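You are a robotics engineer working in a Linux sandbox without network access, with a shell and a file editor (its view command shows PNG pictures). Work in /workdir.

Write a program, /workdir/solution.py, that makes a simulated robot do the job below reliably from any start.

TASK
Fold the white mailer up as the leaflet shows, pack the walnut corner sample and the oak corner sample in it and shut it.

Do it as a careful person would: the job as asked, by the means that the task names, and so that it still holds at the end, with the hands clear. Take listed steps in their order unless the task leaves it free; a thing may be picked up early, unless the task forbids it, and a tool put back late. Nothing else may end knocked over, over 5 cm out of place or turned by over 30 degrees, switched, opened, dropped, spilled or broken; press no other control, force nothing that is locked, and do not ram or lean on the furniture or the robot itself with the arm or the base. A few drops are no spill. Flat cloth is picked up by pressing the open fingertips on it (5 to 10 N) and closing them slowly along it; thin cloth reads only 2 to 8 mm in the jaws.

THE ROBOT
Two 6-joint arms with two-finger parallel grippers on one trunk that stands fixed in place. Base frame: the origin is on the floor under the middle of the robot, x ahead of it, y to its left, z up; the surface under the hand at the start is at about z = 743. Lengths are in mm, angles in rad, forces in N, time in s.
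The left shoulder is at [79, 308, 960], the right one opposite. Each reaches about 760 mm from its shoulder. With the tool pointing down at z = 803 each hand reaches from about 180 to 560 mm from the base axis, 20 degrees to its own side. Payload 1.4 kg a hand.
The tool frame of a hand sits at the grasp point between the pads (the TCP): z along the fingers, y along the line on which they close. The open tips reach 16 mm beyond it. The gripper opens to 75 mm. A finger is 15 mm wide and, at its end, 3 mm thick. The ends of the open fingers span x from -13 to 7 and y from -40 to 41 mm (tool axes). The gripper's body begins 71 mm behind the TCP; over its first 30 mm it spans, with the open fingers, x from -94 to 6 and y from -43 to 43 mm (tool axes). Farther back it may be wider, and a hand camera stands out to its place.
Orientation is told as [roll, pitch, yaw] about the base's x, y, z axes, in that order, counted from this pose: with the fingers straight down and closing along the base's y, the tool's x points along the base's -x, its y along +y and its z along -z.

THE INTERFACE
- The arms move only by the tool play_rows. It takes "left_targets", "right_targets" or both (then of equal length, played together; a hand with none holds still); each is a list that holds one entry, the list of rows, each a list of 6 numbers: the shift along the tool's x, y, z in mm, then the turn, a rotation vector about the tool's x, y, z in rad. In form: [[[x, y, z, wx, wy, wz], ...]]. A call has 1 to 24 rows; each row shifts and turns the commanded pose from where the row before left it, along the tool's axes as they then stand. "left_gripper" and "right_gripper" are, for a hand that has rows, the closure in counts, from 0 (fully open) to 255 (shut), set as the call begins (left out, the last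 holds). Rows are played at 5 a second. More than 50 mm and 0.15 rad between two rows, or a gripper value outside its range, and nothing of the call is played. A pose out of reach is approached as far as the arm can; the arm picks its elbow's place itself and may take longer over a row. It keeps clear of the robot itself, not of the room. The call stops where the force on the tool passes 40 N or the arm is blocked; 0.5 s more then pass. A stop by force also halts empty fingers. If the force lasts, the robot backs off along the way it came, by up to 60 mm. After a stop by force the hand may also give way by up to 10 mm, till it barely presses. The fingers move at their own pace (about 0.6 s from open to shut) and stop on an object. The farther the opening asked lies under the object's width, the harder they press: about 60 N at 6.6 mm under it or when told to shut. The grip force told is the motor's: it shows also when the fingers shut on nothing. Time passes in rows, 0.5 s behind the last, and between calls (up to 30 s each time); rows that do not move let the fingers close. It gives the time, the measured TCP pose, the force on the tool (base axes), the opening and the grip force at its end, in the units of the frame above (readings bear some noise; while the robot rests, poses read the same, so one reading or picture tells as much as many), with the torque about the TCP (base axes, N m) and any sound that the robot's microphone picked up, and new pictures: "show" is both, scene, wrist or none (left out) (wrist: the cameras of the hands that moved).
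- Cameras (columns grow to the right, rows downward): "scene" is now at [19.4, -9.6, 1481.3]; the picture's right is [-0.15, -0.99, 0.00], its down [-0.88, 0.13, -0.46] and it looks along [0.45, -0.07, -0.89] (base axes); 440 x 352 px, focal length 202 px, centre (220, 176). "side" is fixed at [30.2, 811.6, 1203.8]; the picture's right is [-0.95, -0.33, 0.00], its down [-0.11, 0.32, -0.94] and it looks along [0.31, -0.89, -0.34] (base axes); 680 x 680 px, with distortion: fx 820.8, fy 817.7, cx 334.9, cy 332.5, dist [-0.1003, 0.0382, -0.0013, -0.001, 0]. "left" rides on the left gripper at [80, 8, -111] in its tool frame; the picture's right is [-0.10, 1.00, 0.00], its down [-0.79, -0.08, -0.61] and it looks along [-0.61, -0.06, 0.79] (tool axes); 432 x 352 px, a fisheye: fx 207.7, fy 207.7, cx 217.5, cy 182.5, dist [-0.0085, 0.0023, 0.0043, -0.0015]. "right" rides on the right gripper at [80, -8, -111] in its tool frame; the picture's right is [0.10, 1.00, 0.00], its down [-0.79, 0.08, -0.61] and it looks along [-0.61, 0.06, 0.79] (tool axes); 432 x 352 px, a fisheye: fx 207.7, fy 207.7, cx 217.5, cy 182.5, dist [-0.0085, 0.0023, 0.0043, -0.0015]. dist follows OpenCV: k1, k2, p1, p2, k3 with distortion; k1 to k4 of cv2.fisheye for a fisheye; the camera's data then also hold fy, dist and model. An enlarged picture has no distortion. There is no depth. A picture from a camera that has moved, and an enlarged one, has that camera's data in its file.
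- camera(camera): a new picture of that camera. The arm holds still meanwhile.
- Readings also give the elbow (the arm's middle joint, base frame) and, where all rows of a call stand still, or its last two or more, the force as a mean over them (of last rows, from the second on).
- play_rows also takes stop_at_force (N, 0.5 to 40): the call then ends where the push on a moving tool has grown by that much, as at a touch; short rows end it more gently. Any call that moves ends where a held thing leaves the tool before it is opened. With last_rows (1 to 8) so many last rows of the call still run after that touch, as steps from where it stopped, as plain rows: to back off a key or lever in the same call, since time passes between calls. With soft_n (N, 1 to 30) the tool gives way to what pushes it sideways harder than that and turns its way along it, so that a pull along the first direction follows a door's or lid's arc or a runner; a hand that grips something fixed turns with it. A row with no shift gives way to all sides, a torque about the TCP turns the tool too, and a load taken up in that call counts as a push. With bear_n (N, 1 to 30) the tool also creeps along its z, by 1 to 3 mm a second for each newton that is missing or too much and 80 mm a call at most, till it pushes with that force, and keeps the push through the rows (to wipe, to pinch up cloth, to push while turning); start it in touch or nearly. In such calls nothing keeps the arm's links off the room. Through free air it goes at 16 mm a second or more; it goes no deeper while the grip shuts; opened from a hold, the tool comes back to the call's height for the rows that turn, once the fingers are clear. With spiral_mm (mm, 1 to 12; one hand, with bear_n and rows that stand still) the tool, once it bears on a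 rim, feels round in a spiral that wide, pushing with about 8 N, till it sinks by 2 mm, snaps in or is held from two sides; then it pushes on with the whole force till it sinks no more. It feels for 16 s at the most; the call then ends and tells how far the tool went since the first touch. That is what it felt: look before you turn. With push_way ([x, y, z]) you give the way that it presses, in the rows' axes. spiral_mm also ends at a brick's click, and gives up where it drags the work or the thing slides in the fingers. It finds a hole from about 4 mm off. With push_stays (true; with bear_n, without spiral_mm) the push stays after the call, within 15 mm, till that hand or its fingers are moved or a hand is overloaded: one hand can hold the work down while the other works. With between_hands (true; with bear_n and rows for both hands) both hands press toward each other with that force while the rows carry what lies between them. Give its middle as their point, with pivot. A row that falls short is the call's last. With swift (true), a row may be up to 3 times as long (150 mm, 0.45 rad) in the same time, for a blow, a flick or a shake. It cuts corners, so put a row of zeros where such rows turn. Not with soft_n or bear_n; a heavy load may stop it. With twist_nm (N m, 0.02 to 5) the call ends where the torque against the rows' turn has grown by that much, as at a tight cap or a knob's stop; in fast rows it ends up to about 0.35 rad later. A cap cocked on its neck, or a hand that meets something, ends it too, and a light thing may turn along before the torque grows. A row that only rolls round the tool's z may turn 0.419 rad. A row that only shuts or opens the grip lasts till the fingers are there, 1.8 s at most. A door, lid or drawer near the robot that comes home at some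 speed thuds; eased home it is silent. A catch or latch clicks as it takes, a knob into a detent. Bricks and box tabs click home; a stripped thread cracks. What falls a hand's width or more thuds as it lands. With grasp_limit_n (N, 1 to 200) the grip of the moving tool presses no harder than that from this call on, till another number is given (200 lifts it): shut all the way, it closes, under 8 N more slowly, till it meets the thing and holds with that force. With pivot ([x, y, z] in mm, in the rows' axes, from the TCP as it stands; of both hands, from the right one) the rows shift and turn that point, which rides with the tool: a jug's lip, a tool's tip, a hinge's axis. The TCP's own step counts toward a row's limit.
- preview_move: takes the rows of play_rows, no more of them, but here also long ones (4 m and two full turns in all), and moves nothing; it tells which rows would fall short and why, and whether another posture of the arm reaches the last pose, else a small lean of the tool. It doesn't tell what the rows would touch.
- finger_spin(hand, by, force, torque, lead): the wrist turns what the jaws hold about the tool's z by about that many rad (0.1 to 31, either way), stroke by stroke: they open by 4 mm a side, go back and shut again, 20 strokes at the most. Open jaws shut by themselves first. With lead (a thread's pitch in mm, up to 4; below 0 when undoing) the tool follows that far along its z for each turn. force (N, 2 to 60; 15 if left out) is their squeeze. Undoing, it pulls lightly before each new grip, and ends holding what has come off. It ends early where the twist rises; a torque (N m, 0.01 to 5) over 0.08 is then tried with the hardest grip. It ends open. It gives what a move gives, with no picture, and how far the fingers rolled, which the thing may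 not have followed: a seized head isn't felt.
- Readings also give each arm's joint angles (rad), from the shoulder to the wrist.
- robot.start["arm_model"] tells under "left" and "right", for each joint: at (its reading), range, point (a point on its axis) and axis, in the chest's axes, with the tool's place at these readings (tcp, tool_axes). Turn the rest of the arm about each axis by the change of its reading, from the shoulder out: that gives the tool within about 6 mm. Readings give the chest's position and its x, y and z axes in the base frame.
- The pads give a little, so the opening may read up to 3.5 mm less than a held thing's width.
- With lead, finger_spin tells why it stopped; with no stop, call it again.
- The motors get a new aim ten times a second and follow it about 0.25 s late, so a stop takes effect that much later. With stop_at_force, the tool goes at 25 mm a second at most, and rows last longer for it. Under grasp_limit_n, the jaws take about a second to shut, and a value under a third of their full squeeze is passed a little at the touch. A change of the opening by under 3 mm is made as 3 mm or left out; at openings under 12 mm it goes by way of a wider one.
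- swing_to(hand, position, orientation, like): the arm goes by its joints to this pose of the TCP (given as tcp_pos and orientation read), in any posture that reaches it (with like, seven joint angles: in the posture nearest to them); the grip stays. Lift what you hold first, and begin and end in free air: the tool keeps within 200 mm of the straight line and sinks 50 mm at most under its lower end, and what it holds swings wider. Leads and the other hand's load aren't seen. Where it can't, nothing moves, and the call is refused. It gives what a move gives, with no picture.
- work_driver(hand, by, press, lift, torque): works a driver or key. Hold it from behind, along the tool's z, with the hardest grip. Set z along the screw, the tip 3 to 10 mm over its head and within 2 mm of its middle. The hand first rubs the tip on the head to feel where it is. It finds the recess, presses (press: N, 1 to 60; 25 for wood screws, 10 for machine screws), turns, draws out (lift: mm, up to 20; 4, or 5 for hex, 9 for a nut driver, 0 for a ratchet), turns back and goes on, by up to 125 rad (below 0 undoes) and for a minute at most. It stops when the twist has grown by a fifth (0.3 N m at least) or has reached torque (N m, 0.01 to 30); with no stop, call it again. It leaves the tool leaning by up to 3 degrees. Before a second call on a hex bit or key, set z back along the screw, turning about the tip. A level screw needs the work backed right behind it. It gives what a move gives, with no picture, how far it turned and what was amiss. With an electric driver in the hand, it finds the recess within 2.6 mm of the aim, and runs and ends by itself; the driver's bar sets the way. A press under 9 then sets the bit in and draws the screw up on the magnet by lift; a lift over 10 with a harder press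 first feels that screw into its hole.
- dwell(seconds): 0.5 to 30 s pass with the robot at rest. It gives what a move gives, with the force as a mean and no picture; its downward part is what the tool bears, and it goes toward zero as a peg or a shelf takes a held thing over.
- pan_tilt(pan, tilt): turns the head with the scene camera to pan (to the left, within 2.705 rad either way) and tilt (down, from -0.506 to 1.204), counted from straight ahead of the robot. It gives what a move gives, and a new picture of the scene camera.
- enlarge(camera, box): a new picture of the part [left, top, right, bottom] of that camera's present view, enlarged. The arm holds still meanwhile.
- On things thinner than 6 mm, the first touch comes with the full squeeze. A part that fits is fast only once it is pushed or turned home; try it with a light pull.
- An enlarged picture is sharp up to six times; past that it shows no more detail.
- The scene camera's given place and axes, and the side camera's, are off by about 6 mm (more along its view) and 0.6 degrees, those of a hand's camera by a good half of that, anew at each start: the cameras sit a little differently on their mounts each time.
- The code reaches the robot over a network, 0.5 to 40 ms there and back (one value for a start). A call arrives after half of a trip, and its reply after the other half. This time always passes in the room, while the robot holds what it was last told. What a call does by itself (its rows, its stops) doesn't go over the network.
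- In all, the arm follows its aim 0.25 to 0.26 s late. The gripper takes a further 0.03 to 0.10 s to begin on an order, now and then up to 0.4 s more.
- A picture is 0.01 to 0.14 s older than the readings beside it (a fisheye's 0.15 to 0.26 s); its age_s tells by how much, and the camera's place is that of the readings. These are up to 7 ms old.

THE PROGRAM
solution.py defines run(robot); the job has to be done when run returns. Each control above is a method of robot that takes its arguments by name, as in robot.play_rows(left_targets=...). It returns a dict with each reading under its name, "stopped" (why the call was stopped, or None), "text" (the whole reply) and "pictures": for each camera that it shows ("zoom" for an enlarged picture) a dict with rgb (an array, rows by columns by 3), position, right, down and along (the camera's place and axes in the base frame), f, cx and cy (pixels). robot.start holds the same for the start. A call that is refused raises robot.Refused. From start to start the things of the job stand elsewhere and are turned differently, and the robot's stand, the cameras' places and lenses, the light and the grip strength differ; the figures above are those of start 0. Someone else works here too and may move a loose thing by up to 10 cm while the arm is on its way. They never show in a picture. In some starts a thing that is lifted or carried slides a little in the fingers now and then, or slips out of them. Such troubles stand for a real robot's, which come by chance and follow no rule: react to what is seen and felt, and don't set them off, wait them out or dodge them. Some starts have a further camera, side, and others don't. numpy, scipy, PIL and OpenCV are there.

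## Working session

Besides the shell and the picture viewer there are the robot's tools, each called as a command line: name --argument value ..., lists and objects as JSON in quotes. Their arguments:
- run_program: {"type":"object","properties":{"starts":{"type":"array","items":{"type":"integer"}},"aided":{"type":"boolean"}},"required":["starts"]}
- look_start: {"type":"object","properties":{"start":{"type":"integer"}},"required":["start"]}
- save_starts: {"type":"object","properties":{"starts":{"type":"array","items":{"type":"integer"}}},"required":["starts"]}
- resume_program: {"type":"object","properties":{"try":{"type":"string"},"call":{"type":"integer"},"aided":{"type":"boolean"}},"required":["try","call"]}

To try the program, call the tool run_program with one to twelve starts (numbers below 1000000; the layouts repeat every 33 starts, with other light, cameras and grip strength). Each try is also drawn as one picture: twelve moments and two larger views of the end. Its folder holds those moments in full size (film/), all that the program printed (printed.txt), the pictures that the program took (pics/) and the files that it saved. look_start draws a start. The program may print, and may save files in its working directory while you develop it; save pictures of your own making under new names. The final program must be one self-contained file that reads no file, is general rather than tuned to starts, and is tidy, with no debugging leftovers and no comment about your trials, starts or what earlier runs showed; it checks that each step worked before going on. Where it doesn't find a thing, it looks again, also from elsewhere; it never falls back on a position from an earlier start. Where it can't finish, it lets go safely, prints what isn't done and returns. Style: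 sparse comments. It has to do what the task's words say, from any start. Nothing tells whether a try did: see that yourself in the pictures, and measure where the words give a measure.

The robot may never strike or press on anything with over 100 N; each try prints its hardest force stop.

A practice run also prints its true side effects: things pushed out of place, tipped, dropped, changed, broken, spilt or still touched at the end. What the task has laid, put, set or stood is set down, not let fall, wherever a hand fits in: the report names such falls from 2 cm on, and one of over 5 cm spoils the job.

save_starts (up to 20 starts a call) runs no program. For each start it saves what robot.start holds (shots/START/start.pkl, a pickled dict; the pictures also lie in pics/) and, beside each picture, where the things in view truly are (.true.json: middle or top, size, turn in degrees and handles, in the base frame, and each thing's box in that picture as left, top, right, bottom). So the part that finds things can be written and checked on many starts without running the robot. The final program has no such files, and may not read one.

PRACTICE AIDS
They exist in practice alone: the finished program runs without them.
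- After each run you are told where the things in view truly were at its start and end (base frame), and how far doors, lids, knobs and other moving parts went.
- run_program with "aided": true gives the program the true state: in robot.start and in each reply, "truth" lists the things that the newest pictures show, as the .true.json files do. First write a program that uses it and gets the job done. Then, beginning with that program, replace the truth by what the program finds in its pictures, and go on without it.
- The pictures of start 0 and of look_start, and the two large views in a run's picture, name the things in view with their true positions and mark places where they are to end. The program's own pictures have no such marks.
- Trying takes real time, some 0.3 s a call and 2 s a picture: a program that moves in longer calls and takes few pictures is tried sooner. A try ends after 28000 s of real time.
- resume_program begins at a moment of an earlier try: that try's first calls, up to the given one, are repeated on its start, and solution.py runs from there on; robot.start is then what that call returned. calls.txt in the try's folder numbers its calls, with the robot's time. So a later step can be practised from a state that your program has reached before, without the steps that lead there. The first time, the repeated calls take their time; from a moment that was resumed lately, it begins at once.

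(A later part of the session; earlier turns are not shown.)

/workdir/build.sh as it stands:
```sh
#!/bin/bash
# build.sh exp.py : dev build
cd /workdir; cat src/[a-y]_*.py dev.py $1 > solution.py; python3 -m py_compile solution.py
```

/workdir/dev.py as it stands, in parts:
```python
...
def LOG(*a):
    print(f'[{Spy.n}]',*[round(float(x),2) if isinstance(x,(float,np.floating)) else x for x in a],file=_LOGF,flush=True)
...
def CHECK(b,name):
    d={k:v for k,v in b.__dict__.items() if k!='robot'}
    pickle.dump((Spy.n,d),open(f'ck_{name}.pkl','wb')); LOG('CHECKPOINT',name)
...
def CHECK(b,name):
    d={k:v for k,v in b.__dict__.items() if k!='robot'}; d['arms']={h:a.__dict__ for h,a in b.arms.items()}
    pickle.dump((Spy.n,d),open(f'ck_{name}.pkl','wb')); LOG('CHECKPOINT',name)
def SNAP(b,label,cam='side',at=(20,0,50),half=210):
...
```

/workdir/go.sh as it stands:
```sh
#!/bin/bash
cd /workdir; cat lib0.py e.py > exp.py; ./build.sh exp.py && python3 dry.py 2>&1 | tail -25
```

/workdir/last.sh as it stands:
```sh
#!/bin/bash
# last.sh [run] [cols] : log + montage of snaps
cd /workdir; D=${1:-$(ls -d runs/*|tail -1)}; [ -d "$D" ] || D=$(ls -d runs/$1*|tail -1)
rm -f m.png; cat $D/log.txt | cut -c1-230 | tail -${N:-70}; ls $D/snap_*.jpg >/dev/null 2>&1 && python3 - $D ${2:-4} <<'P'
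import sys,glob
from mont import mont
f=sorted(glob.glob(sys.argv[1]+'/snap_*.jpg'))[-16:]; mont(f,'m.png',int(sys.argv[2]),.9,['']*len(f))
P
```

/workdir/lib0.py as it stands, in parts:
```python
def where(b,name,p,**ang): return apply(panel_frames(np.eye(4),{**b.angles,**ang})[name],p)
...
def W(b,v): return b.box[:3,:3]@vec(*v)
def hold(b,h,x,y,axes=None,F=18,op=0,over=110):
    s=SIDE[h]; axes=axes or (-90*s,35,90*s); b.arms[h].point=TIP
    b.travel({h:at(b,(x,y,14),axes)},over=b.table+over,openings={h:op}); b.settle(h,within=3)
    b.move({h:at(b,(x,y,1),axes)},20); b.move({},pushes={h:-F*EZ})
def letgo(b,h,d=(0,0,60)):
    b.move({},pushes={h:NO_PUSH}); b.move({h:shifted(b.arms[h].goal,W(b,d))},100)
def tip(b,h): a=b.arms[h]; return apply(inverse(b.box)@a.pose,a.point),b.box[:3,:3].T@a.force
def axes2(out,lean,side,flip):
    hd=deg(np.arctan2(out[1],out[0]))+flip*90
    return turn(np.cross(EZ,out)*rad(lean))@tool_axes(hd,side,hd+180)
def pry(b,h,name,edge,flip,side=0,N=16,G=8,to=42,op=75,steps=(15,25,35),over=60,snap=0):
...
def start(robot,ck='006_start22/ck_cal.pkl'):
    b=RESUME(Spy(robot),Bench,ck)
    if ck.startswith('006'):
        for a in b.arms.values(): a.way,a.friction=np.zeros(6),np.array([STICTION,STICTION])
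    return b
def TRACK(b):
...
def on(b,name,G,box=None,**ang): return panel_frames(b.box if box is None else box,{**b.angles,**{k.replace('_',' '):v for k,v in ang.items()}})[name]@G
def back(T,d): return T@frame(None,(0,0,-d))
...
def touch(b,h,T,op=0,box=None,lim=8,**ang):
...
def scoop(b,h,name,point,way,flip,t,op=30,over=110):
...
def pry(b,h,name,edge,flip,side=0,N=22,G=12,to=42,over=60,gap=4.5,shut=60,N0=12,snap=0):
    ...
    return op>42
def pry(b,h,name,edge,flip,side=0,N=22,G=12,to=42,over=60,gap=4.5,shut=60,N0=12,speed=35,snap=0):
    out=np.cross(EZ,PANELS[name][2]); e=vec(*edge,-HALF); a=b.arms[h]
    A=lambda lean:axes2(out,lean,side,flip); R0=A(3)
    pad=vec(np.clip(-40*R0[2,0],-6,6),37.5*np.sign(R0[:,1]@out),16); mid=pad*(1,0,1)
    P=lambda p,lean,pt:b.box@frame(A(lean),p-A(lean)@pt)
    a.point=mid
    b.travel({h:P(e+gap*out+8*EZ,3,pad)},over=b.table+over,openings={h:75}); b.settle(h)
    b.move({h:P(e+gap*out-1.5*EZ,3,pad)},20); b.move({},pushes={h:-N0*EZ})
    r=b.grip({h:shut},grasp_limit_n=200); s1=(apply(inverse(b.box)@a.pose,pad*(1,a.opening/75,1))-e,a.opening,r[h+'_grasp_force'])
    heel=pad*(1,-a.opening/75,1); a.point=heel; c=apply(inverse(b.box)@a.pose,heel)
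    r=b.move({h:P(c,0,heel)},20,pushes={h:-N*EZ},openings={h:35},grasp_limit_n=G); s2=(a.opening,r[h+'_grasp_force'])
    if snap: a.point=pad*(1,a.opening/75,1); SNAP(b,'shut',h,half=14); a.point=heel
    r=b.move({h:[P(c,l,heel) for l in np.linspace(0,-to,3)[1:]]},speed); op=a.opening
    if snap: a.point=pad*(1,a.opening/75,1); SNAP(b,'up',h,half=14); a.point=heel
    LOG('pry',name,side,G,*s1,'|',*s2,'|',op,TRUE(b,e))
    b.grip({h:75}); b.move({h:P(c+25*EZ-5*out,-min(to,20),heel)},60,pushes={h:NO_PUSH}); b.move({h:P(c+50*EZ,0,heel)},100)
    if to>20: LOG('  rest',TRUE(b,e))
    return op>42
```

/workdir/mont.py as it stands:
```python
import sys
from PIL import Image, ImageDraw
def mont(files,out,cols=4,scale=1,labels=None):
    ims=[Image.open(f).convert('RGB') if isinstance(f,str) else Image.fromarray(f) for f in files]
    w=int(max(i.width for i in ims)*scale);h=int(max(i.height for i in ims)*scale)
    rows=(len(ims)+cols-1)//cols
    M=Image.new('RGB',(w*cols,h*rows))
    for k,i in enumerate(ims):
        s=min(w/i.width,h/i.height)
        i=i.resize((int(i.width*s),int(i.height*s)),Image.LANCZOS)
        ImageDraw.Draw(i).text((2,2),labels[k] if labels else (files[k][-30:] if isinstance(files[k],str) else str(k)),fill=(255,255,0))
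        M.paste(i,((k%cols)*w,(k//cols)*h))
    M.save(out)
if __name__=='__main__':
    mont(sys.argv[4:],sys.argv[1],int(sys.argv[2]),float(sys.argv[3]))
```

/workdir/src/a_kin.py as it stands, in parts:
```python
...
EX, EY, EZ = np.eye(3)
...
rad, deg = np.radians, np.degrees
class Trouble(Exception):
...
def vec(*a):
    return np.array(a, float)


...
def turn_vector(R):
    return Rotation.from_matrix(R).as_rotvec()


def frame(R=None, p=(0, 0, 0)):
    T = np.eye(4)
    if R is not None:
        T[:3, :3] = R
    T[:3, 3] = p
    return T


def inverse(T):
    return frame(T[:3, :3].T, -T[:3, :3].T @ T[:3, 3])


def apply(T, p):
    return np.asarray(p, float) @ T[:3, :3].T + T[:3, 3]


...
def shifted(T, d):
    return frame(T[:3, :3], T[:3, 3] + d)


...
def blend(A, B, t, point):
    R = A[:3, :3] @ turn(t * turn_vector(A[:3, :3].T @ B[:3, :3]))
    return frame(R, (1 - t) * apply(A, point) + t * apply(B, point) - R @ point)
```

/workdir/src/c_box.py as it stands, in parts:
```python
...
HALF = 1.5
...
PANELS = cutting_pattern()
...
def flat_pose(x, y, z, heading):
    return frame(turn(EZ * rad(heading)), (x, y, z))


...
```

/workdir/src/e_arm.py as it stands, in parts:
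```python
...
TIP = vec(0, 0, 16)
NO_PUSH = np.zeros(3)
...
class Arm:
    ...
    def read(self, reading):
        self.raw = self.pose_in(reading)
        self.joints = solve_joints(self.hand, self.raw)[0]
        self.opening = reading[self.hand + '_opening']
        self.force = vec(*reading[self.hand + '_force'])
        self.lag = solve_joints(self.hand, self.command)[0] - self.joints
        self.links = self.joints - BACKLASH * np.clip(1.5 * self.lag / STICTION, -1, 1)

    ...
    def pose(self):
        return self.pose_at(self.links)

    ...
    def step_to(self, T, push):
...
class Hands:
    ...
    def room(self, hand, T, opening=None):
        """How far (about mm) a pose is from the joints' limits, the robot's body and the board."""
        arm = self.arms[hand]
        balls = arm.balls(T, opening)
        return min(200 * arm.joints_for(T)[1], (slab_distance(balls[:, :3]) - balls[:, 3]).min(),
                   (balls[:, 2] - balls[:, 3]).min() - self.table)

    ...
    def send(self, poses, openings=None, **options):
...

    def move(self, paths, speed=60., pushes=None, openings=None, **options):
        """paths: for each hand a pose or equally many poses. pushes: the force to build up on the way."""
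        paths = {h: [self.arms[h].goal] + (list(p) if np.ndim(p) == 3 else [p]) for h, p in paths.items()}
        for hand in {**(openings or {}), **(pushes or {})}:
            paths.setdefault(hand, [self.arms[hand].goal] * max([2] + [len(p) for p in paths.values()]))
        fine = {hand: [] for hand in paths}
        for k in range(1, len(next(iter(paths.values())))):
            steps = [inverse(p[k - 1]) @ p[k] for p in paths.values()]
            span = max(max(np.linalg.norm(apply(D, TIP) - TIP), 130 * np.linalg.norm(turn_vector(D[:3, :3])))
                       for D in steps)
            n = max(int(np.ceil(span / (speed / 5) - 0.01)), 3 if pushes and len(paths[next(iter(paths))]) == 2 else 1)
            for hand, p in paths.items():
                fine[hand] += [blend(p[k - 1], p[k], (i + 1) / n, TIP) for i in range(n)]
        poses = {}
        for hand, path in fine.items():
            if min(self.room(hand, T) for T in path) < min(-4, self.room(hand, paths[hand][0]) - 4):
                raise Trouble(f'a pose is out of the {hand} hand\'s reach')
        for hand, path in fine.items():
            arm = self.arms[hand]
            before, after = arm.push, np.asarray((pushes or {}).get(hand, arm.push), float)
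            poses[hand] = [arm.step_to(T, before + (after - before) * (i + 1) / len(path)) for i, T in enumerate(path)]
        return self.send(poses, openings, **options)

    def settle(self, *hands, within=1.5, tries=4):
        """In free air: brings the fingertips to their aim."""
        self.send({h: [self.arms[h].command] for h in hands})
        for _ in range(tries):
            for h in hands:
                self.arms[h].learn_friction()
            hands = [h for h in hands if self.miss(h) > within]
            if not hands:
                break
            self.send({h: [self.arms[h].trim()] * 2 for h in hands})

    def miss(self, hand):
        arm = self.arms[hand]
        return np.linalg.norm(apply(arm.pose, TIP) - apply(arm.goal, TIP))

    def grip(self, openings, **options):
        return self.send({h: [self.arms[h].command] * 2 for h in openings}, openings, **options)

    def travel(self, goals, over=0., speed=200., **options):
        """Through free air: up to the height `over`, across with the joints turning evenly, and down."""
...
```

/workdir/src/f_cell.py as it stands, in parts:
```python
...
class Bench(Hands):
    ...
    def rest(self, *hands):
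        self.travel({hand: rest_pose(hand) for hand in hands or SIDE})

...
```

View /workdir/m.png

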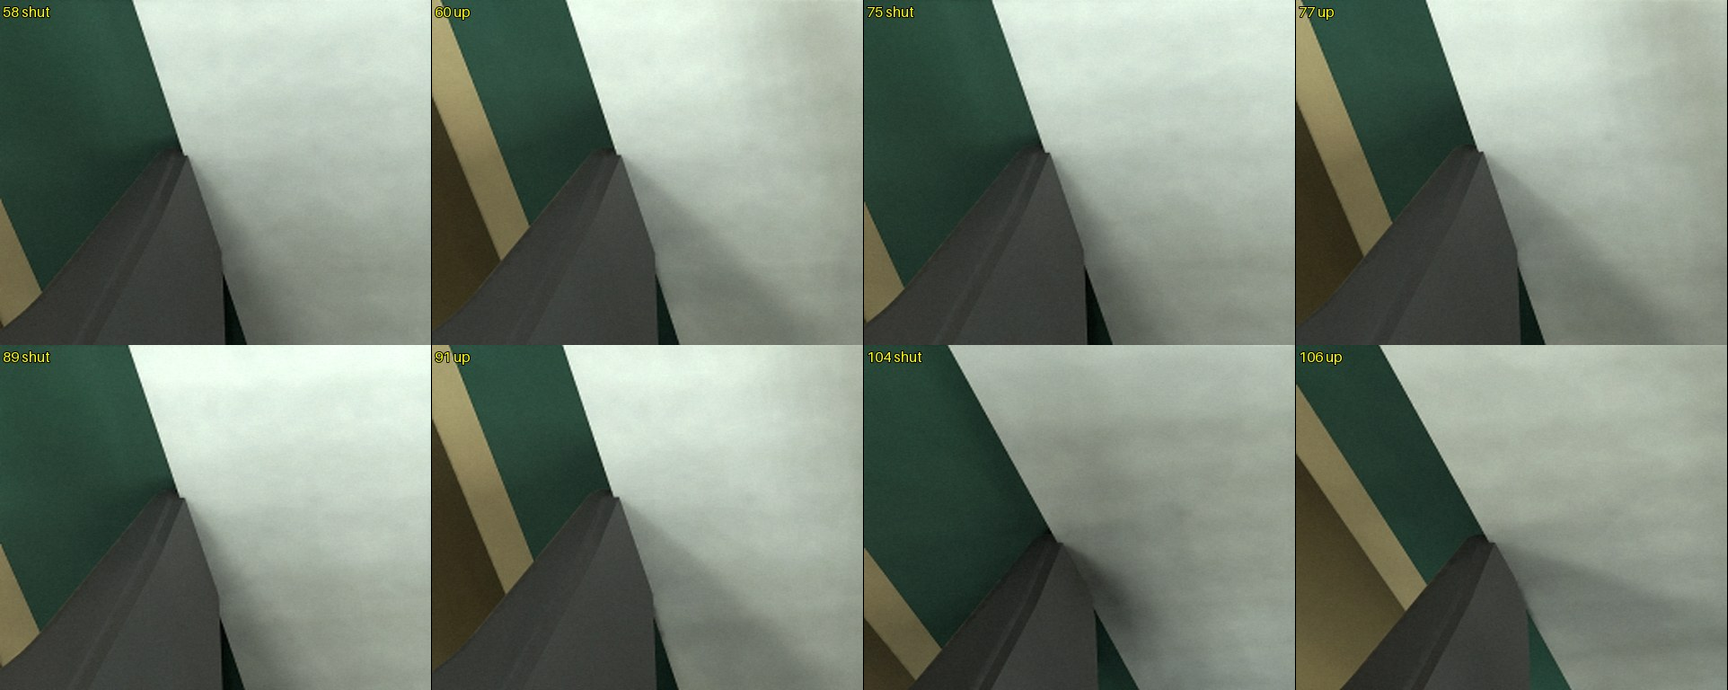

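```bash
cd /workdir && sed -i 's/over=60,gap=4.5,shut=60,N0=12,speed=35/over=60,gap=3.5,shut=64,N0=8,speed=35/' lib0.py && cat > e.py <<'E'
def run(robot):
    b=start(robot,'024_start22/ck_back.pkl'); TRACK(b); b.angles['back']=58
    S=lambda t:SNAP(b,str(t),at=(0,40,50))
    N='left inner'
    pry(b,L,N,(-20,240),-1,N=18,G=10,to=42); TRACK(b)
    G=scoop(b,L,N,(-20,200),90,-1,55); S('pinch')
    box=flat_pose(425,-10,b.box[2,3],10)
    b.move({L:[on(b,N,G,left_inner=75),on(b,N,G,box,left_inner=75)]},40); b.box=box; b.settle(L); S('drag')
    b.move({L:on(b,N,G,left_inner=50)}); b.grip({L:40}); b.move({L:back(b.arms[L].goal,60)},60); TRACK(b)
    for k in range(2):
        pry(b,L,'front',(-129.7,50),1,N=22,G=14,side=20,to=30); TRACK(b)
    S('front'); CHECK(b,'front')
    G=scoop(b,L,'front',(-88,45),155,1,60); S('pinch')
    for t in (90,115,130):
        b.move({L:[on(b,'front',G,front=t-d) for d in (10,0)]},60,pushes={L:-2.5*EZ}); S(t); LOG(*tip(b,L),b.miss(L),b.arms[L].opening,touch(b,L,b.arms[L].pose,front=t))
    b.move({L:[on(b,'front',G,front=t) for t in (110,90,70)]},60,pushes={L:NO_PUSH})
    b.grip({L:35}); b.move({L:back(b.arms[L].goal,60)},60); b.rest(L); S('end'); TRACK(b); CHECK(b,'up')
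E
./go.sh
```

```text
TIGHT ['run:933', 'scoop:888', 'travel:599'] left joint 108 slab -6 board 68 gap 494 [ 13.  15. 144.  17. -32.  -3.] [-20. 238.  20.]
TIGHT ['run:933', 'scoop:889'] left joint 108 slab -6 board 68 gap 534 [ 13.  15. 144.  17. -32.  -3.] [-20. 238.  20.]
TIGHT ['run:933', 'scoop:890'] left joint 104 slab 2 board 56 gap 523 [  6.  18. 145.   9. -32. -11.] [-20. 211.   8.]
TIGHT ['run:935'] left joint 105 slab 7 board 66 gap 499 [  1.  16. 145.   8. -31. -17.] [-20. 190.  18.]
TIGHT ['run:940', 'scoop:889'] left joint 132 slab 7 board 56 gap 289 [-65.  24. 137. -17.  20.  29.] [-125.   40.    9.]
dry ok
```

resume_program --try "024_start22" --call 159 --aided true

```text
start 22: the program crashed; ended at 261 s after 15 calls; force stops 0; side effects: none; picture: runs/029_start22/film.png
truly, at the start (base frame, mm): white mailer middle [394.0, 32.0, 758.0], turned -81.0 degrees; walnut corner sample middle [514.0, 326.0, 766.0], turned -88.0 degrees; white mailer inside top [398.0, 32.0, 759.0], turned -81.0 degrees; oak corner sample middle [520.0, -260.0, 766.0], turned -50.0 degrees; white mailer left front ear middle [277.0, 150.0, 758.0], turned to -0.0 degrees (shut 90.0, open 0.0); white mailer left outer wall middle [372.0, 170.0, 758.0], turned to 0.0 degrees (shut 90.0, open 0.0); white mailer left wall top middle [366.0, 204.0, 758.0], turned to -0.0 degrees (shut 90.0, open 0.0); white mailer left inner wall middle [361.0, 238.0, 758.0], turned to -0.0 degrees (shut 90.0, open 0.0); white mailer front wall middle [297.0, 16.0, 758.0], turned to 0.0 degrees (shut 90.0, open 0.0); white mailer left back ear middle [468.0, 180.0, 758.0], turned to 0.0 degrees (shut 90.0, open 0.0); white mailer back wall middle [491.0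, 47.0, 758.0], turned to 0.0 degrees (shut 90.0, open 0.0); white mailer right front ear middle [320.0, -117.0, 758.0], turned to -0.0 degrees (shut 90.0, open 0.0); white mailer left lid wing middle [568.0, 182.0, 758.0], turned to 0.0 degrees (shut 90.0, open 0.0); white mailer right outer wall middle [416.0, -106.0, 758.0], turned to 0.0 degrees (shut 90.0, open 0.0); white mailer lid middle [586.0, 63.0, 758.0], turned to -0.0 degrees (shut 90.0, open 0.0); packing work board middle [523.0, -49.0, 752.0], turned -81.0 degrees
truly, at the end (base frame, mm): white mailer middle [365.0, 19.0, 758.0], turned -74.0 degrees; walnut corner sample middle [514.0, 326.0, 766.0], turned -88.0 degrees; white mailer inside top [369.0, 20.0, 759.0], turned -74.0 degrees; oak corner sample middle [520.0, -260.0, 766.0], turned -50.0 degrees; white mailer left inner wall middle [309.0, 219.0, 767.0], turned to 17.1 degrees (shut 90.0, open 0.0); white mailer left wall top middle [318.0, 187.0, 758.0], turned to -0.2 degrees (shut 90.0, open 0.0); white mailer left outer wall middle [327.0, 154.0, 758.0], turned to 0.0 degrees (shut 90.0, open 0.0); white mailer left front ear middle [236.0, 122.0, 758.0], turned to 0.8 degrees (shut 90.0, open 0.0); white mailer left back ear middle [406.0, 170.0, 785.0], turned to 6.9 degrees (shut 90.0, open 0.0); white mailer left lid wing middle [464.0, 173.0, 866.0], turned to 1.4 degrees (shut 90.0, open 0.0); white mailer front wall middle [271.0, -8.0, 758.0], turned to 0.0 degrees (shut 90.0, open 0.0); white mailer back wall middle [446.0, 42.0, 784.0], turned to 56.9 degrees (shut 90.0, open 0.0); white mailer lid middle [497.0, 56.0, 865.0], turned to -0.5 degrees (shut 90.0, open 0.0); white mailer tuck flap middle [546.0, 71.0, 942.0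], turned to 0.2 degrees (shut 90.0, open 0.0); white mailer right front ear middle [309.0, -137.0, 759.0], turned to 1.2 degrees (shut 90.0, open 0.0); white mailer right inner wall middle [423.0, -182.0, 758.0], turned to 0.2 degrees (shut 90.0, open 0.0)
truly, parts that move: white mailer left front ear turns from 90 (shut) to 0 (open) degrees: -0 at the start, -0 to 0.8 on the way, 0.8 at the end; white mailer left outer wall turns from 90 (shut) to 0 (open) degrees: 0 at the start, -0.1 to 0 on the way, 0 at the end; white mailer left wall top turns from 90 (shut) to 0 (open) degrees: -0 at the start, -0.4 to 1.4 on the way, -0.2 at the end; white mailer left inner wall turns from 90 (shut) to 0 (open) degrees: -0 at the start, -0 to 43.4 on the way, 17.1 at the end; white mailer front wall turns from 90 (shut) to 0 (open) degrees: 0 at the start, 0 to 0 on the way, 0 at the end; white mailer left back ear turns from 90 (shut) to 0 (open) degrees: 0 at the start, 0 to 6.9 on the way, 6.9 at the end; white mailer back wall turns from 90 (shut) to 0 (open) degrees: 0 at the start, 0 to 58.1 on the way, 56.9 at the end; white mailer right front ear turns from 90 (shut) to 0 (open) degrees: -0 at the start, -0 to 1.3 on the way, 1.2 at the end
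Traceback (most recent call last):
  File "solution.py", line 933, in run
    G=scoop(b,L,N,(-20,200),90,-1,55); S('pinch')
  File "solution.py", line 888, in scoop
    b.travel({h:A(72,12)},over=b.table+over,openings={h:op}); b.settle(h,within=2.5)
    ~~~~~~~~^^^^^^^^^^^^^^^^^^^^^^^^^^^^^^^^^^^^^^^^^^^^^^^^
  File "solution.py", line 599, in travel
    return self.move(paths, speed, **options)
           ~~~~~~~~~^^^^^^^^^^^^^^^^^^^^^^^^^
  File "solution.py", line 560, in move
    raise Trouble(f'a pose is out of the {hand} hand\'s reach')
<run_path>.Trouble: a pose is out of the left hand's reach
```

```bash
cd /workdir && ./last.sh
```

```text
[169] pry left inner 0 10 [-0.1 -0.5 -1.2] 65.7 9.8 | 65.7 9.0 | 59.7 [365.0, 20.0, 758.0] 16.0 t0 back=57 Lbe=7 Lfe=1 Linner=43 Lwing=1 Ltop=1 Rfe=1
[173]   rest [365.0, 19.0, 758.0] 16.0 t0 back=57 Lbe=7 Lfe=1 Linner=17 Lwing=1 Rfe=1
```

View /workdir/m.png

```text
The path /workdir/m.png does not exist. Please provide a valid path.
```

```bash
cd /workdir && sed -i 's/(-20,200)/(5,200)/' e.py && ./go.sh
```

```text
TIGHT ['run:940', 'scoop:889'] left joint 132 slab 7 board 56 gap 289 [-65.  24. 137. -17.  20.  29.] [-125.   40.    9.]
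dry ok
```

resume_program --try "024_start22" --call 159 --aided true

```text
start 22: the program crashed; ended at 323 s after 71 calls; force stops 0; side effects: none; picture: runs/030_start22/film.png
truly, at the start (base frame, mm): white mailer middle [394.0, 32.0, 758.0], turned -81.0 degrees; walnut corner sample middle [514.0, 326.0, 766.0], turned -88.0 degrees; white mailer inside top [398.0, 32.0, 759.0], turned -81.0 degrees; oak corner sample middle [520.0, -260.0, 766.0], turned -50.0 degrees; white mailer left front ear middle [277.0, 150.0, 758.0], turned to -0.0 degrees (shut 90.0, open 0.0); white mailer left outer wall middle [372.0, 170.0, 758.0], turned to 0.0 degrees (shut 90.0, open 0.0); white mailer left wall top middle [366.0, 204.0, 758.0], turned to -0.0 degrees (shut 90.0, open 0.0); white mailer left inner wall middle [361.0, 238.0, 758.0], turned to -0.0 degrees (shut 90.0, open 0.0); white mailer front wall middle [297.0, 16.0, 758.0], turned to 0.0 degrees (shut 90.0, open 0.0); white mailer left back ear middle [468.0, 180.0, 758.0], turned to 0.0 degrees (shut 90.0, open 0.0); white mailer back wall middle [491.0, 47.0, 758.0], turned to 0.0 degrees (shut 90.0, open 0.0); white mailer right front ear middle [320.0, -117.0, 758.0], turned to -0.0 degrees (shut 90.0, open 0.0); white mailer left lid wing middle [568.0, 182.0, 758.0], turned to 0.0 degrees (shut 90.0, open 0.0); white mailer right outer wall middle [416.0, -106.0, 758.0], turned to 0.0 degrees (shut 90.0, open 0.0); white mailer lid middle [586.0, 63.0, 758.0], turned to -0.0 degrees (shut 90.0, open 0.0); packing work board middle [523.0, -49.0, 752.0], turned -81.0 degrees
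truly, at the end (base frame, mm): white mailer middle [404.0, -44.0, 758.0], turned -82.0 degrees; walnut corner sample middle [514.0, 326.0, 766.0], turned -88.0 degrees; white mailer inside top [408.0, -43.0, 759.0], turned -82.0 degrees; oak corner sample middle [539.0, -287.0, 766.0], turned -43.0 degrees; white mailer front wall middle [307.0, -58.0, 764.0], turned to 10.3 degrees (shut 90.0, open 0.0); white mailer left front ear middle [289.0, 76.0, 764.0], turned to 0.7 degrees (shut 90.0, open 0.0); white mailer left outer wall middle [383.0, 95.0, 758.0], turned to 0.1 degrees (shut 90.0, open 0.0); white mailer left wall top middle [378.0, 129.0, 758.0], turned to -1.0 degrees (shut 90.0, open 0.0); white mailer right front ear middle [328.0, -191.0, 764.0], turned to 1.0 degrees (shut 90.0, open 0.0); white mailer left inner wall middle [374.0, 155.0, 779.0], turned to 43.0 degrees (shut 90.0, open 0.0); white mailer back wall middle [488.0, -31.0, 783.0], turned to 53.7 degrees (shut 90.0, open 0.0); white mailer left back ear middle [465.0, 101.0, 784.0], turned to 6.8 degrees (shut 90.0, open 0.0); white mailer right outer wall middle [424.0, -182.0, 758.0], turned to 0.1 degrees (shut 90.0, open 0.0); white mailer right wall top middle [429.0, -217.0, 758.0], turned to -0.2 degrees (shut 90.0, open 0.0); packing work board middle [523.0, -49.0, 752.0], turned -81.0 degrees; white mailer lid middle [545.0, -23.0, 861.0], turned to -0.5 degrees (shut 90.0, open 0.0)
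truly, parts that move: white mailer left front ear turns from 90 (shut) to 0 (open) degrees: -0 at the start, -0 to 0.8 on the way, 0.7 at the end; white mailer left outer wall turns from 90 (shut) to 0 (open) degrees: 0 at the start, -2.1 to 0.1 on the way, 0.1 at the end; white mailer left wall top turns from 90 (shut) to 0 (open) degrees: -0 at the start, -6.2 to 5.6 on the way, -1 at the end; white mailer left inner wall turns from 90 (shut) to 0 (open) degrees: -0 at the start, -0 to 85.7 on the way, 43 at the end; white mailer front wall turns from 90 (shut) to 0 (open) degrees: 0 at the start, 0 to 38.4 on the way, 10.3 at the end; white mailer left back ear turns from 90 (shut) to 0 (open) degrees: 0 at the start, 0 to 6.9 on the way, 6.8 at the end; white mailer back wall turns from 90 (shut) to 0 (open) degrees: 0 at the start, 0 to 58.1 on the way, 53.7 at the end; white mailer right front ear turns from 90 (shut) to 0 (open) degrees: -0 at the start, -0 to 1.3 on the way, 1 at the end
Traceback (most recent call last):
  File "solution.py", line 940, in run
    G=scoop(b,L,'front',(-88,45),155,1,60); S('pinch')
  File "solution.py", line 888, in scoop
    b.travel({h:A(72,12)},over=b.table+over,openings={h:op}); b.settle(h,within=2.5)
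    ~~~~~~~~^^^^^^^^^^^^^^^^^^^^^^^^^^^^^^^^^^^^^^^^^^^^^^^^
  File "solution.py", line 599, in travel
    return self.move(paths, speed, **options)
           ~~~~~~~~~^^^^^^^^^^^^^^^^^^^^^^^^^
  File "solution.py", line 565, in move
    return self.send(poses, openings, **options)
           ~~~~~~~~~^^^^^^^^^^^^^^^^^^^^^^^^^^^^
  File "solution.py", line 541, in send
    raise Trouble('a move was cut short')
<run_path>.Trouble: a move was cut short
```

```bash
cd /workdir && ./last.sh
```

```text
[169] pry left inner 0 10 [-0.2  0.  -1.3] 66.1 10.9 | 65.7 10.0 | 60.0 [365.0, 20.0, 758.0] 16.0 t0 back=57 Lbe=7 Lfe=1 Linner=43 Lwing=1 Ltop=1 Rfe=1
[173]   rest [365.0, 19.0, 758.0] 16.0 t0 back=57 Lbe=7 Lfe=1 Linner=16 Lwing=1 Rfe=1
[182] scoop 2.3
[183] SNAP pinch [369.0, -6.0, 758.0] 14.0 tilt 0 back=55 Lbe=7 Lfe=1 Linner=45 Lwing=1 Ltop=6 Rfe=1
[190] SNAP drag [368.0, -6.0, 774.0] 12.0 tilt 13 back=55 Lbe=7 Lfe=1 Linner=86 Lwing=1 Louter=-2 Ltop=-6 Rfe=1
[206] pry front 20 14 [-2.4  3.4 -1.1] 64.2 1.4 | 60.8 10.0 | 58.9 [404.0, -44.0, 758.0] 8.0 t0 back=54 front=31 Lbe=7 Lfe=1 Linner=43 Ltop=-1 Rfe=1
[210]   rest [404.0, -44.0, 758.0] 8.0 t0 back=54 front=7 Lbe=7 Lfe=1 Linner=43 Ltop=-1 Rfe=1
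[223] pry front 20 14 [-3.9  4.5 -1.3] 64.2 2.3 | 60.0 9.7 | 58.5 [404.0, -44.0, 758.0] 8.0 t0 back=54 front=38 Lbe=7 Lfe=1 Linner=43 Ltop=-1 Rfe=1
[227]   rest [404.0, -44.0, 758.0] 8.0 t0 back=54 front=10 Lbe=7 Lfe=1 Linner=43 Lwing=1 Ltop=-1 Rfe=1
[229] SNAP front [404.0, -44.0, 758.0] 8.0 tilt 0 back=54 front=10 Lbe=7 Lfe=1 Linner=43 Lwing=1 Ltop=-1 Rfe=1
[229] CHECKPOINT front
[230] TEXT left hand out of reach, approached as far as the arm can: row 11 (row 11: the arm would meet the robot's body; short by 21.0 mm and 0.0 rad)
```

View /workdir/m.png

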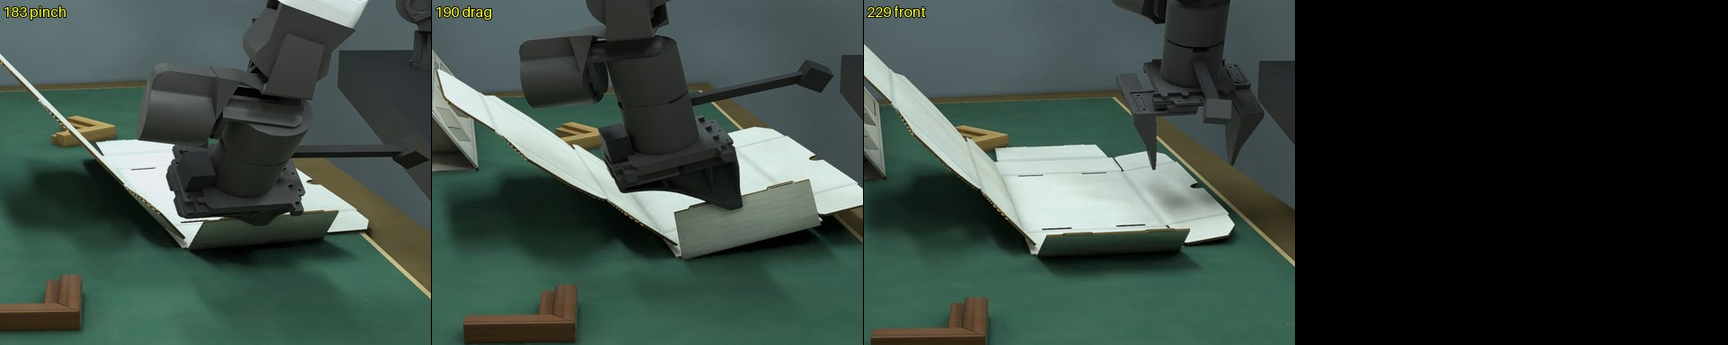

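```bash
cd /workdir
python3 - <<'E'
import re
p='/workdir/src/e_arm.py'; s=open(p).read()
a=s.index("    def move(self, paths"); z=s.index("    def settle(self")
s=s[:a]+'''    def move(self, paths, speed=60., pushes=None, openings=None, **options):
        """paths: for each hand a pose or equally many poses. pushes: the force to reach, at the end or at each pose."""
        pushes = pushes or {}
        paths = {h: [self.arms[h].goal] + (list(p) if np.ndim(p) == 3 else [p]) for h, p in paths.items()}
        count = max([2] + [len(p) for p in paths.values()])
        for hand in {**(openings or {}), **pushes}:
            paths.setdefault(hand, [self.arms[hand].goal] * count)
        marks = []
        for k in range(count - 1):
            steps = [inverse(p[k]) @ p[k + 1] for p in paths.values()]
            span = max(max(np.linalg.norm(apply(D, TIP) - TIP), 130 * np.linalg.norm(turn_vector(D[:3, :3])))
                       for D in steps)
            n = max(int(np.ceil(span / (speed / 5) - 0.01)), 3 if pushes and count == 2 else 1)
            marks += [(k, (i + 1) / n) for i in range(n)]
        fine = {hand: [blend(p[k], p[k + 1], t, TIP) for k, t in marks] for hand, p in paths.items()}
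        for hand, path in fine.items():
            if min(self.room(hand, T) for T in path) < min(-4, self.room(hand, paths[hand][0]) - 4):
                raise Trouble(f'a pose is out of the {hand} hand\\'s reach')
        poses = {}
        for hand, path in fine.items():
            arm = self.arms[hand]
            push = np.asarray(pushes.get(hand, arm.push), float)
            push = np.r_[[arm.push], push] if push.ndim == 2 else np.linspace(arm.push, push, count)
            poses[hand] = [arm.step_to(T, (1 - t) * push[k] + t * push[k + 1]) for T, (k, t) in zip(path, marks)]
        return self.send(poses, openings, **options)

'''+s[z:]
open(p,'w').write(s)
E
cat >> lib0.py <<'E'
def moment(width,t): return width*(.8+.0057*t)
def overfold(b,h,name,edge,flip,side,t0,S):
    out=np.cross(EZ,PANELS[name][2]); e=vec(*edge,-HALF); a=b.arms[h]
    R0=axes2(out,0,side,flip); pad=lambda op:vec(np.clip(-40*R0[2,0],-6,6),op/2*np.sign(R0[:,1]@out),16)
    def P(t,op,d=0):
        R=axes2(out,np.interp(t,(30,60,90,150),(6,12,4,-8)),side,flip)
        p=where(b,name,e,**{name:t})-13*EZ if t<85 else where(b,name,e-13*out,**{name:t})
        p[2]=max(p[2],0.5)
        return b.box@frame(R,p+d*out-R@pad(op))
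    def F(t):
        n=np.cos(rad(t))*EZ-np.sin(rad(t))*out; u=np.cos(rad(t))*out+np.sin(rad(t))*EZ
        m=min(moment(211,t),15*(t-t0))
        return W(b,m/(63 if t<85 else 50)*n-np.interp(t,(20,70,100,130),(6,0,0,1.5))*u)
    a.point=pad(64)
    b.travel({h:shifted(P(t0,64,6),4*EZ)},over=b.table+70,openings={h:64}); b.settle(h,within=2)
    b.move({h:[P(t0,64,5),P(t0,64,-1)]},20); b.move({},pushes={h:F(t0)})
    for ts,op in ((np.linspace(t0,45,5)[1:],64),((55,65,75),64),((84,92,100),25),((110,120,130),25),((140,150),25),((160,170,176),25)):
        a.point=pad(op); b.move({h:[P(t,op) for t in ts]},40,pushes={h:[F(t) for t in ts]},openings={h:op}); LOG(ts[-1],tip(b,h)[0],apply(inverse(b.box)@a.goal,a.point),tip(b,h)[1]); S(ts[-1])
    b.move({},pushes={h:-20*EZ}); LOG(*tip(b,h)); S('20N')
    ts=(160,140,120,100,85,70); b.move({h:[P(t,25) for t in ts]},80,pushes={h:[F(t)*max(0,(t-85)/100) for t in ts]}); b.grip({h:50})
    letgo(b,h,(0,0,60))
E
cat > e.py <<'E'
def run(robot):
    b=start(robot,'030_start22/ck_front.pkl'); TRACK(b)
    S=lambda t:SNAP(b,str(t),at=(-30,40,50),half=160)
    hold(b,R,30,-35,(100,40,-100),over=150)
    overfold(b,L,'front',(-129.7,35),1,12,b.angles['front'],S)
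    letgo(b,R); b.rest(); S('end'); TRACK(b); CHECK(b,'up')
E
./go.sh
```

```text
TIGHT ['run:955', 'hold:770', 'travel:602'] right joint 143 slab 206 board 43 gap 20 [ 21.  34. 111.  15.  37. -77.] [ 30. -35.  14.]
TIGHT ['run:955', 'hold:771'] right joint 143 slab 201 board 30 gap 34 [ 21.  36. 112.  13.  37. -77.] [ 30. -35.   1.]
TIGHT ['run:956', 'overfold:945', 'travel:602'] left joint 186 slab 72 board 85 gap 18 [-58.  37. 102.  27.   2.  24.] [-103.   29.    9.]
TIGHT ['run:956', 'overfold:946'] left joint 186 slab 72 board 85 gap 10 [-58.  37. 102.  27.   2.  24.] [-103.   29.    9.]
TIGHT ['run:956', 'overfold:946'] left joint 184 slab 78 board 81 gap 10 [-58.  38. 101.  26.   2.  25.] [-96.  29.   5.]
TIGHT ['run:956', 'overfold:948'] left joint 184 slab 78 board 81 gap 9 [-58.  38. 101.  26.   2.  25.] [-96.  29.   5.]
TIGHT ['run:956', 'overfold:948'] left joint 176 slab 89 board 110 gap 19 [-57.  34.  99.  31.   4.  27.] [-81.  29.  37.]
TIGHT ['run:956', 'overfold:948'] left joint 153 slab 123 board 129 gap 19 [-53.  36.  92.  37.   0.  30.] [-62.  29.  52.]
TIGHT ['run:956', 'overfold:948'] left joint 101 slab 177 board 118 gap -0 [-45.  46.  76.  49.  -9.  36.] [-23.  29.  40.]
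TIGHT ['run:956', 'overfold:948'] left joint 80 slab 192 board 101 gap -19 [-43.  52.  69.  53. -12.  38.] [-11.  29.  26.]
TIGHT ['run:956', 'overfold:948'] left joint 78 slab 186 board 85 gap -19 [-42.  55.  68.  51. -12.  39.] [-5. 29. 10.]
TIGHT ['run:956', 'overfold:949'] left joint 79 slab 184 board 80 gap -16 [-42.  55.  69.  50. -12.  39.] [-4. 29.  4.]
TIGHT ['run:956', 'overfold:950'] left joint 79 slab 184 board 80 gap -19 [-42.  55.  69.  50. -12.  39.] [-4. 29.  4.]
TIGHT ['run:956', 'overfold:951', 'letgo:773'] left joint 172 slab 99 board 123 gap 31 [-57.  33.  97.  33.   4.  27.] [-77.  29.  49.]
TIGHT ['run:956', 'overfold:951', 'letgo:773'] left joint 172 slab 99 board 123 gap 30 [-57.  33.  97.  33.   4.  27.] [-77.  29.  49.]
TIGHT ['run:957', 'letgo:773'] right joint 143 slab 201 board 30 gap 30 [ 21.  36. 112.  13.  37. -77.] [ 30. -35.   1.]
TIGHT ['run:957', 'rest:643', 'travel:602'] right joint 69 slab 164 board 299 gap 31 [-24. -15. 114.  68.   1.   0.] [-192. -316.  218.]
dry ok
```

```bash
cd /workdir && sed -i 's/hold(b,R,30,-35,(100,40,-100),over=150)/b.rest(L); hold(b,R,30,-50,(100,45,-100),over=150,F=22)/; s/(-129.7,35),1,12/(-129.7,62),1,18/' e.py && ./go.sh
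```

```text
dry ok
```

resume_program --try "030_start22" --call 229 --aided true

```text
start 22: the program ran to its end; ended at 378 s after 41 calls; force stops 0; side effects: none; picture: runs/031_start22/film.png
truly, at the start (base frame, mm): white mailer middle [394.0, 32.0, 758.0], turned -81.0 degrees; walnut corner sample middle [514.0, 326.0, 766.0], turned -88.0 degrees; white mailer inside top [398.0, 32.0, 759.0], turned -81.0 degrees; oak corner sample middle [520.0, -260.0, 766.0], turned -50.0 degrees; white mailer left front ear middle [277.0, 150.0, 758.0], turned to -0.0 degrees (shut 90.0, open 0.0); white mailer left outer wall middle [372.0, 170.0, 758.0], turned to 0.0 degrees (shut 90.0, open 0.0); white mailer left wall top middle [366.0, 204.0, 758.0], turned to -0.0 degrees (shut 90.0, open 0.0); white mailer left inner wall middle [361.0, 238.0, 758.0], turned to -0.0 degrees (shut 90.0, open 0.0); white mailer front wall middle [297.0, 16.0, 758.0], turned to 0.0 degrees (shut 90.0, open 0.0); white mailer left back ear middle [468.0, 180.0, 758.0], turned to 0.0 degrees (shut 90.0, open 0.0); white mailer back wall middle [491.0, 47.0, 758.0], turned to 0.0 degrees (shut 90.0, open 0.0); white mailer right front ear middle [320.0, -117.0, 758.0], turned to -0.0 degrees (shut 90.0, open 0.0); white mailer left lid wing middle [568.0, 182.0, 758.0], turned to 0.0 degrees (shut 90.0, open 0.0); white mailer right outer wall middle [416.0, -106.0, 758.0], turned to 0.0 degrees (shut 90.0, open 0.0); white mailer lid middle [586.0, 63.0, 758.0], turned to -0.0 degrees (shut 90.0, open 0.0); packing work board middle [523.0, -49.0, 752.0], turned -81.0 degrees
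truly, at the end (base frame, mm): white mailer middle [405.0, -43.0, 758.0], turned -82.0 degrees; walnut corner sample middle [514.0, 326.0, 766.0], turned -88.0 degrees; white mailer inside top [409.0, -43.0, 759.0], turned -82.0 degrees; oak corner sample middle [539.0, -287.0, 766.0], turned -43.0 degrees; white mailer right front ear middle [350.0, -187.0, 787.0], turned to -5.1 degrees (shut 90.0, open 0.0); white mailer right inner wall middle [434.0, -250.0, 758.0], turned to 0.2 degrees (shut 90.0, open 0.0); white mailer left inner wall middle [377.0, 156.0, 779.0], turned to 43.0 degrees (shut 90.0, open 0.0); white mailer right wall top middle [429.0, -216.0, 758.0], turned to -0.2 degrees (shut 90.0, open 0.0); white mailer right outer wall middle [424.0, -182.0, 758.0], turned to 0.1 degrees (shut 90.0, open 0.0); white mailer left wall top middle [380.0, 130.0, 758.0], turned to -1.0 degrees (shut 90.0, open 0.0); white mailer left front ear middle [313.0, 80.0, 787.0], turned to -5.1 degrees (shut 90.0, open 0.0); shirt mount middle [257.0, 686.0, 755.0], turned -78.0 degrees; white mailer left outer wall middle [385.0, 95.0, 758.0], turned to 0.1 degrees (shut 90.0, open 0.0); white mailer right back ear middle [507.0, -165.0, 782.0], turned to -1.4 degrees (shut 90.0, open 0.0); white mailer front wall middle [334.0, -53.0, 789.0], turned to 80.4 degrees (shut 90.0, open 0.0); white mailer left back ear middle [467.0, 101.0, 784.0], turned to 6.8 degrees (shut 90.0, open 0.0)
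truly, parts that move: white mailer left front ear turns from 90 (shut) to 0 (open) degrees: -0 at the start, -17.9 to 0.8 on the way, -5.1 at the end; white mailer left outer wall turns from 90 (shut) to 0 (open) degrees: 0 at the start, -2.1 to 0.1 on the way, 0.1 at the end; white mailer left wall top turns from 90 (shut) to 0 (open) degrees: -0 at the start, -6.2 to 5.6 on the way, -1 at the end; white mailer left inner wall turns from 90 (shut) to 0 (open) degrees: -0 at the start, -0 to 85.7 on the way, 43 at the end; white mailer front wall turns from 90 (shut) to 0 (open) degrees: 0 at the start, 0 to 142.8 on the way, 80.4 at the end; white mailer left back ear turns from 90 (shut) to 0 (open) degrees: 0 at the start, 0 to 6.9 on the way, 6.8 at the end; white mailer back wall turns from 90 (shut) to 0 (open) degrees: 0 at the start, 0 to 58.1 on the way, 53.7 at the end; white mailer right front ear turns from 90 (shut) to 0 (open) degrees: -0 at the start, -17.9 to 1.3 on the way, -5.1 at the end
```

```bash
cd /workdir && ./last.sh
```

```text
[247] 45.0 [-114.1   62.6   27.6] [-112.2   62.    30.6] [-5.1 -1.1 -6.5]
[248] SNAP 45.0 [404.0, -44.0, 758.0] 8.0 tilt 0 back=54 front=37 Lfe=1 Ltop=-1 Rbe=-1 Rfe=1 Rwing=-1
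[249] 75 [-83.2  62.2  50.3] [-84.3  62.   47.7] [-8.4  6.2  0.5]
[250] SNAP 75 [404.0, -43.0, 758.0] 8.0 tilt 0 back=54 front=73 Lfe=1 Ltop=-1 Rbe=-1 Rfe=1 Rwing=-1
[251] 100 [-46.   62.1  52.9] [-59.3  62.   49.7] [-7.7  3.9  0.3]
[252] SNAP 100 [404.0, -43.0, 758.0] 8.0 tilt 0 back=54 front=104 Lbe=7 Lfe=1 Ltop=-1 Rbe=-1 Rfe=1
[253] 130 [-25.8  62.   39. ] [-35.4  62.   39.4] [-8.4  4.8  4.3]
[254] SNAP 130 [404.0, -43.0, 758.0] 8.0 tilt 0 back=54 front=135 Lbe=7 Lfe=-1 Linner=43 Ltop=-1 Rbe=-1 Rfe=-1
[255] 150 [-28.8  61.4  30.2] [-23.8  62.   26.4] [-8.7  4.2  8.1]
[256] SNAP 150 [404.0, -43.0, 758.0] 8.0 tilt 0 back=54 front=139 Lbe=7 Lfe=-8 Linner=43 Ltop=-1 Rbe=-1 Rfe=-8
[257] 176 [-41.5  60.6  17. ] [-16.5  62.    5. ] [-5.9  2.1 12.1]
[258] SNAP 176 [404.0, -43.0, 758.0] 8.0 tilt 0 back=54 front=142 Lbe=7 Lfe=-18 Linner=43 Ltop=-1 Rbe=-1 Rfe=-18
[259] [-47.4  62.3  10.5] [-1.8 -0.5 23.9]
[260] SNAP 20N [404.0, -43.0, 758.0] 8.0 tilt 0 back=54 front=143 Lbe=7 Lfe=-18 Linner=43 Ltop=-1 Rbe=-1 Rfe=-18
[269] SNAP end [405.0, -43.0, 758.0] 8.0 tilt 0 front=80 Lbe=7 Lfe=-5 Linner=43 Ltop=-1 Rbe=-1 Rfe=-5
[270] CHECKPOINT up
```

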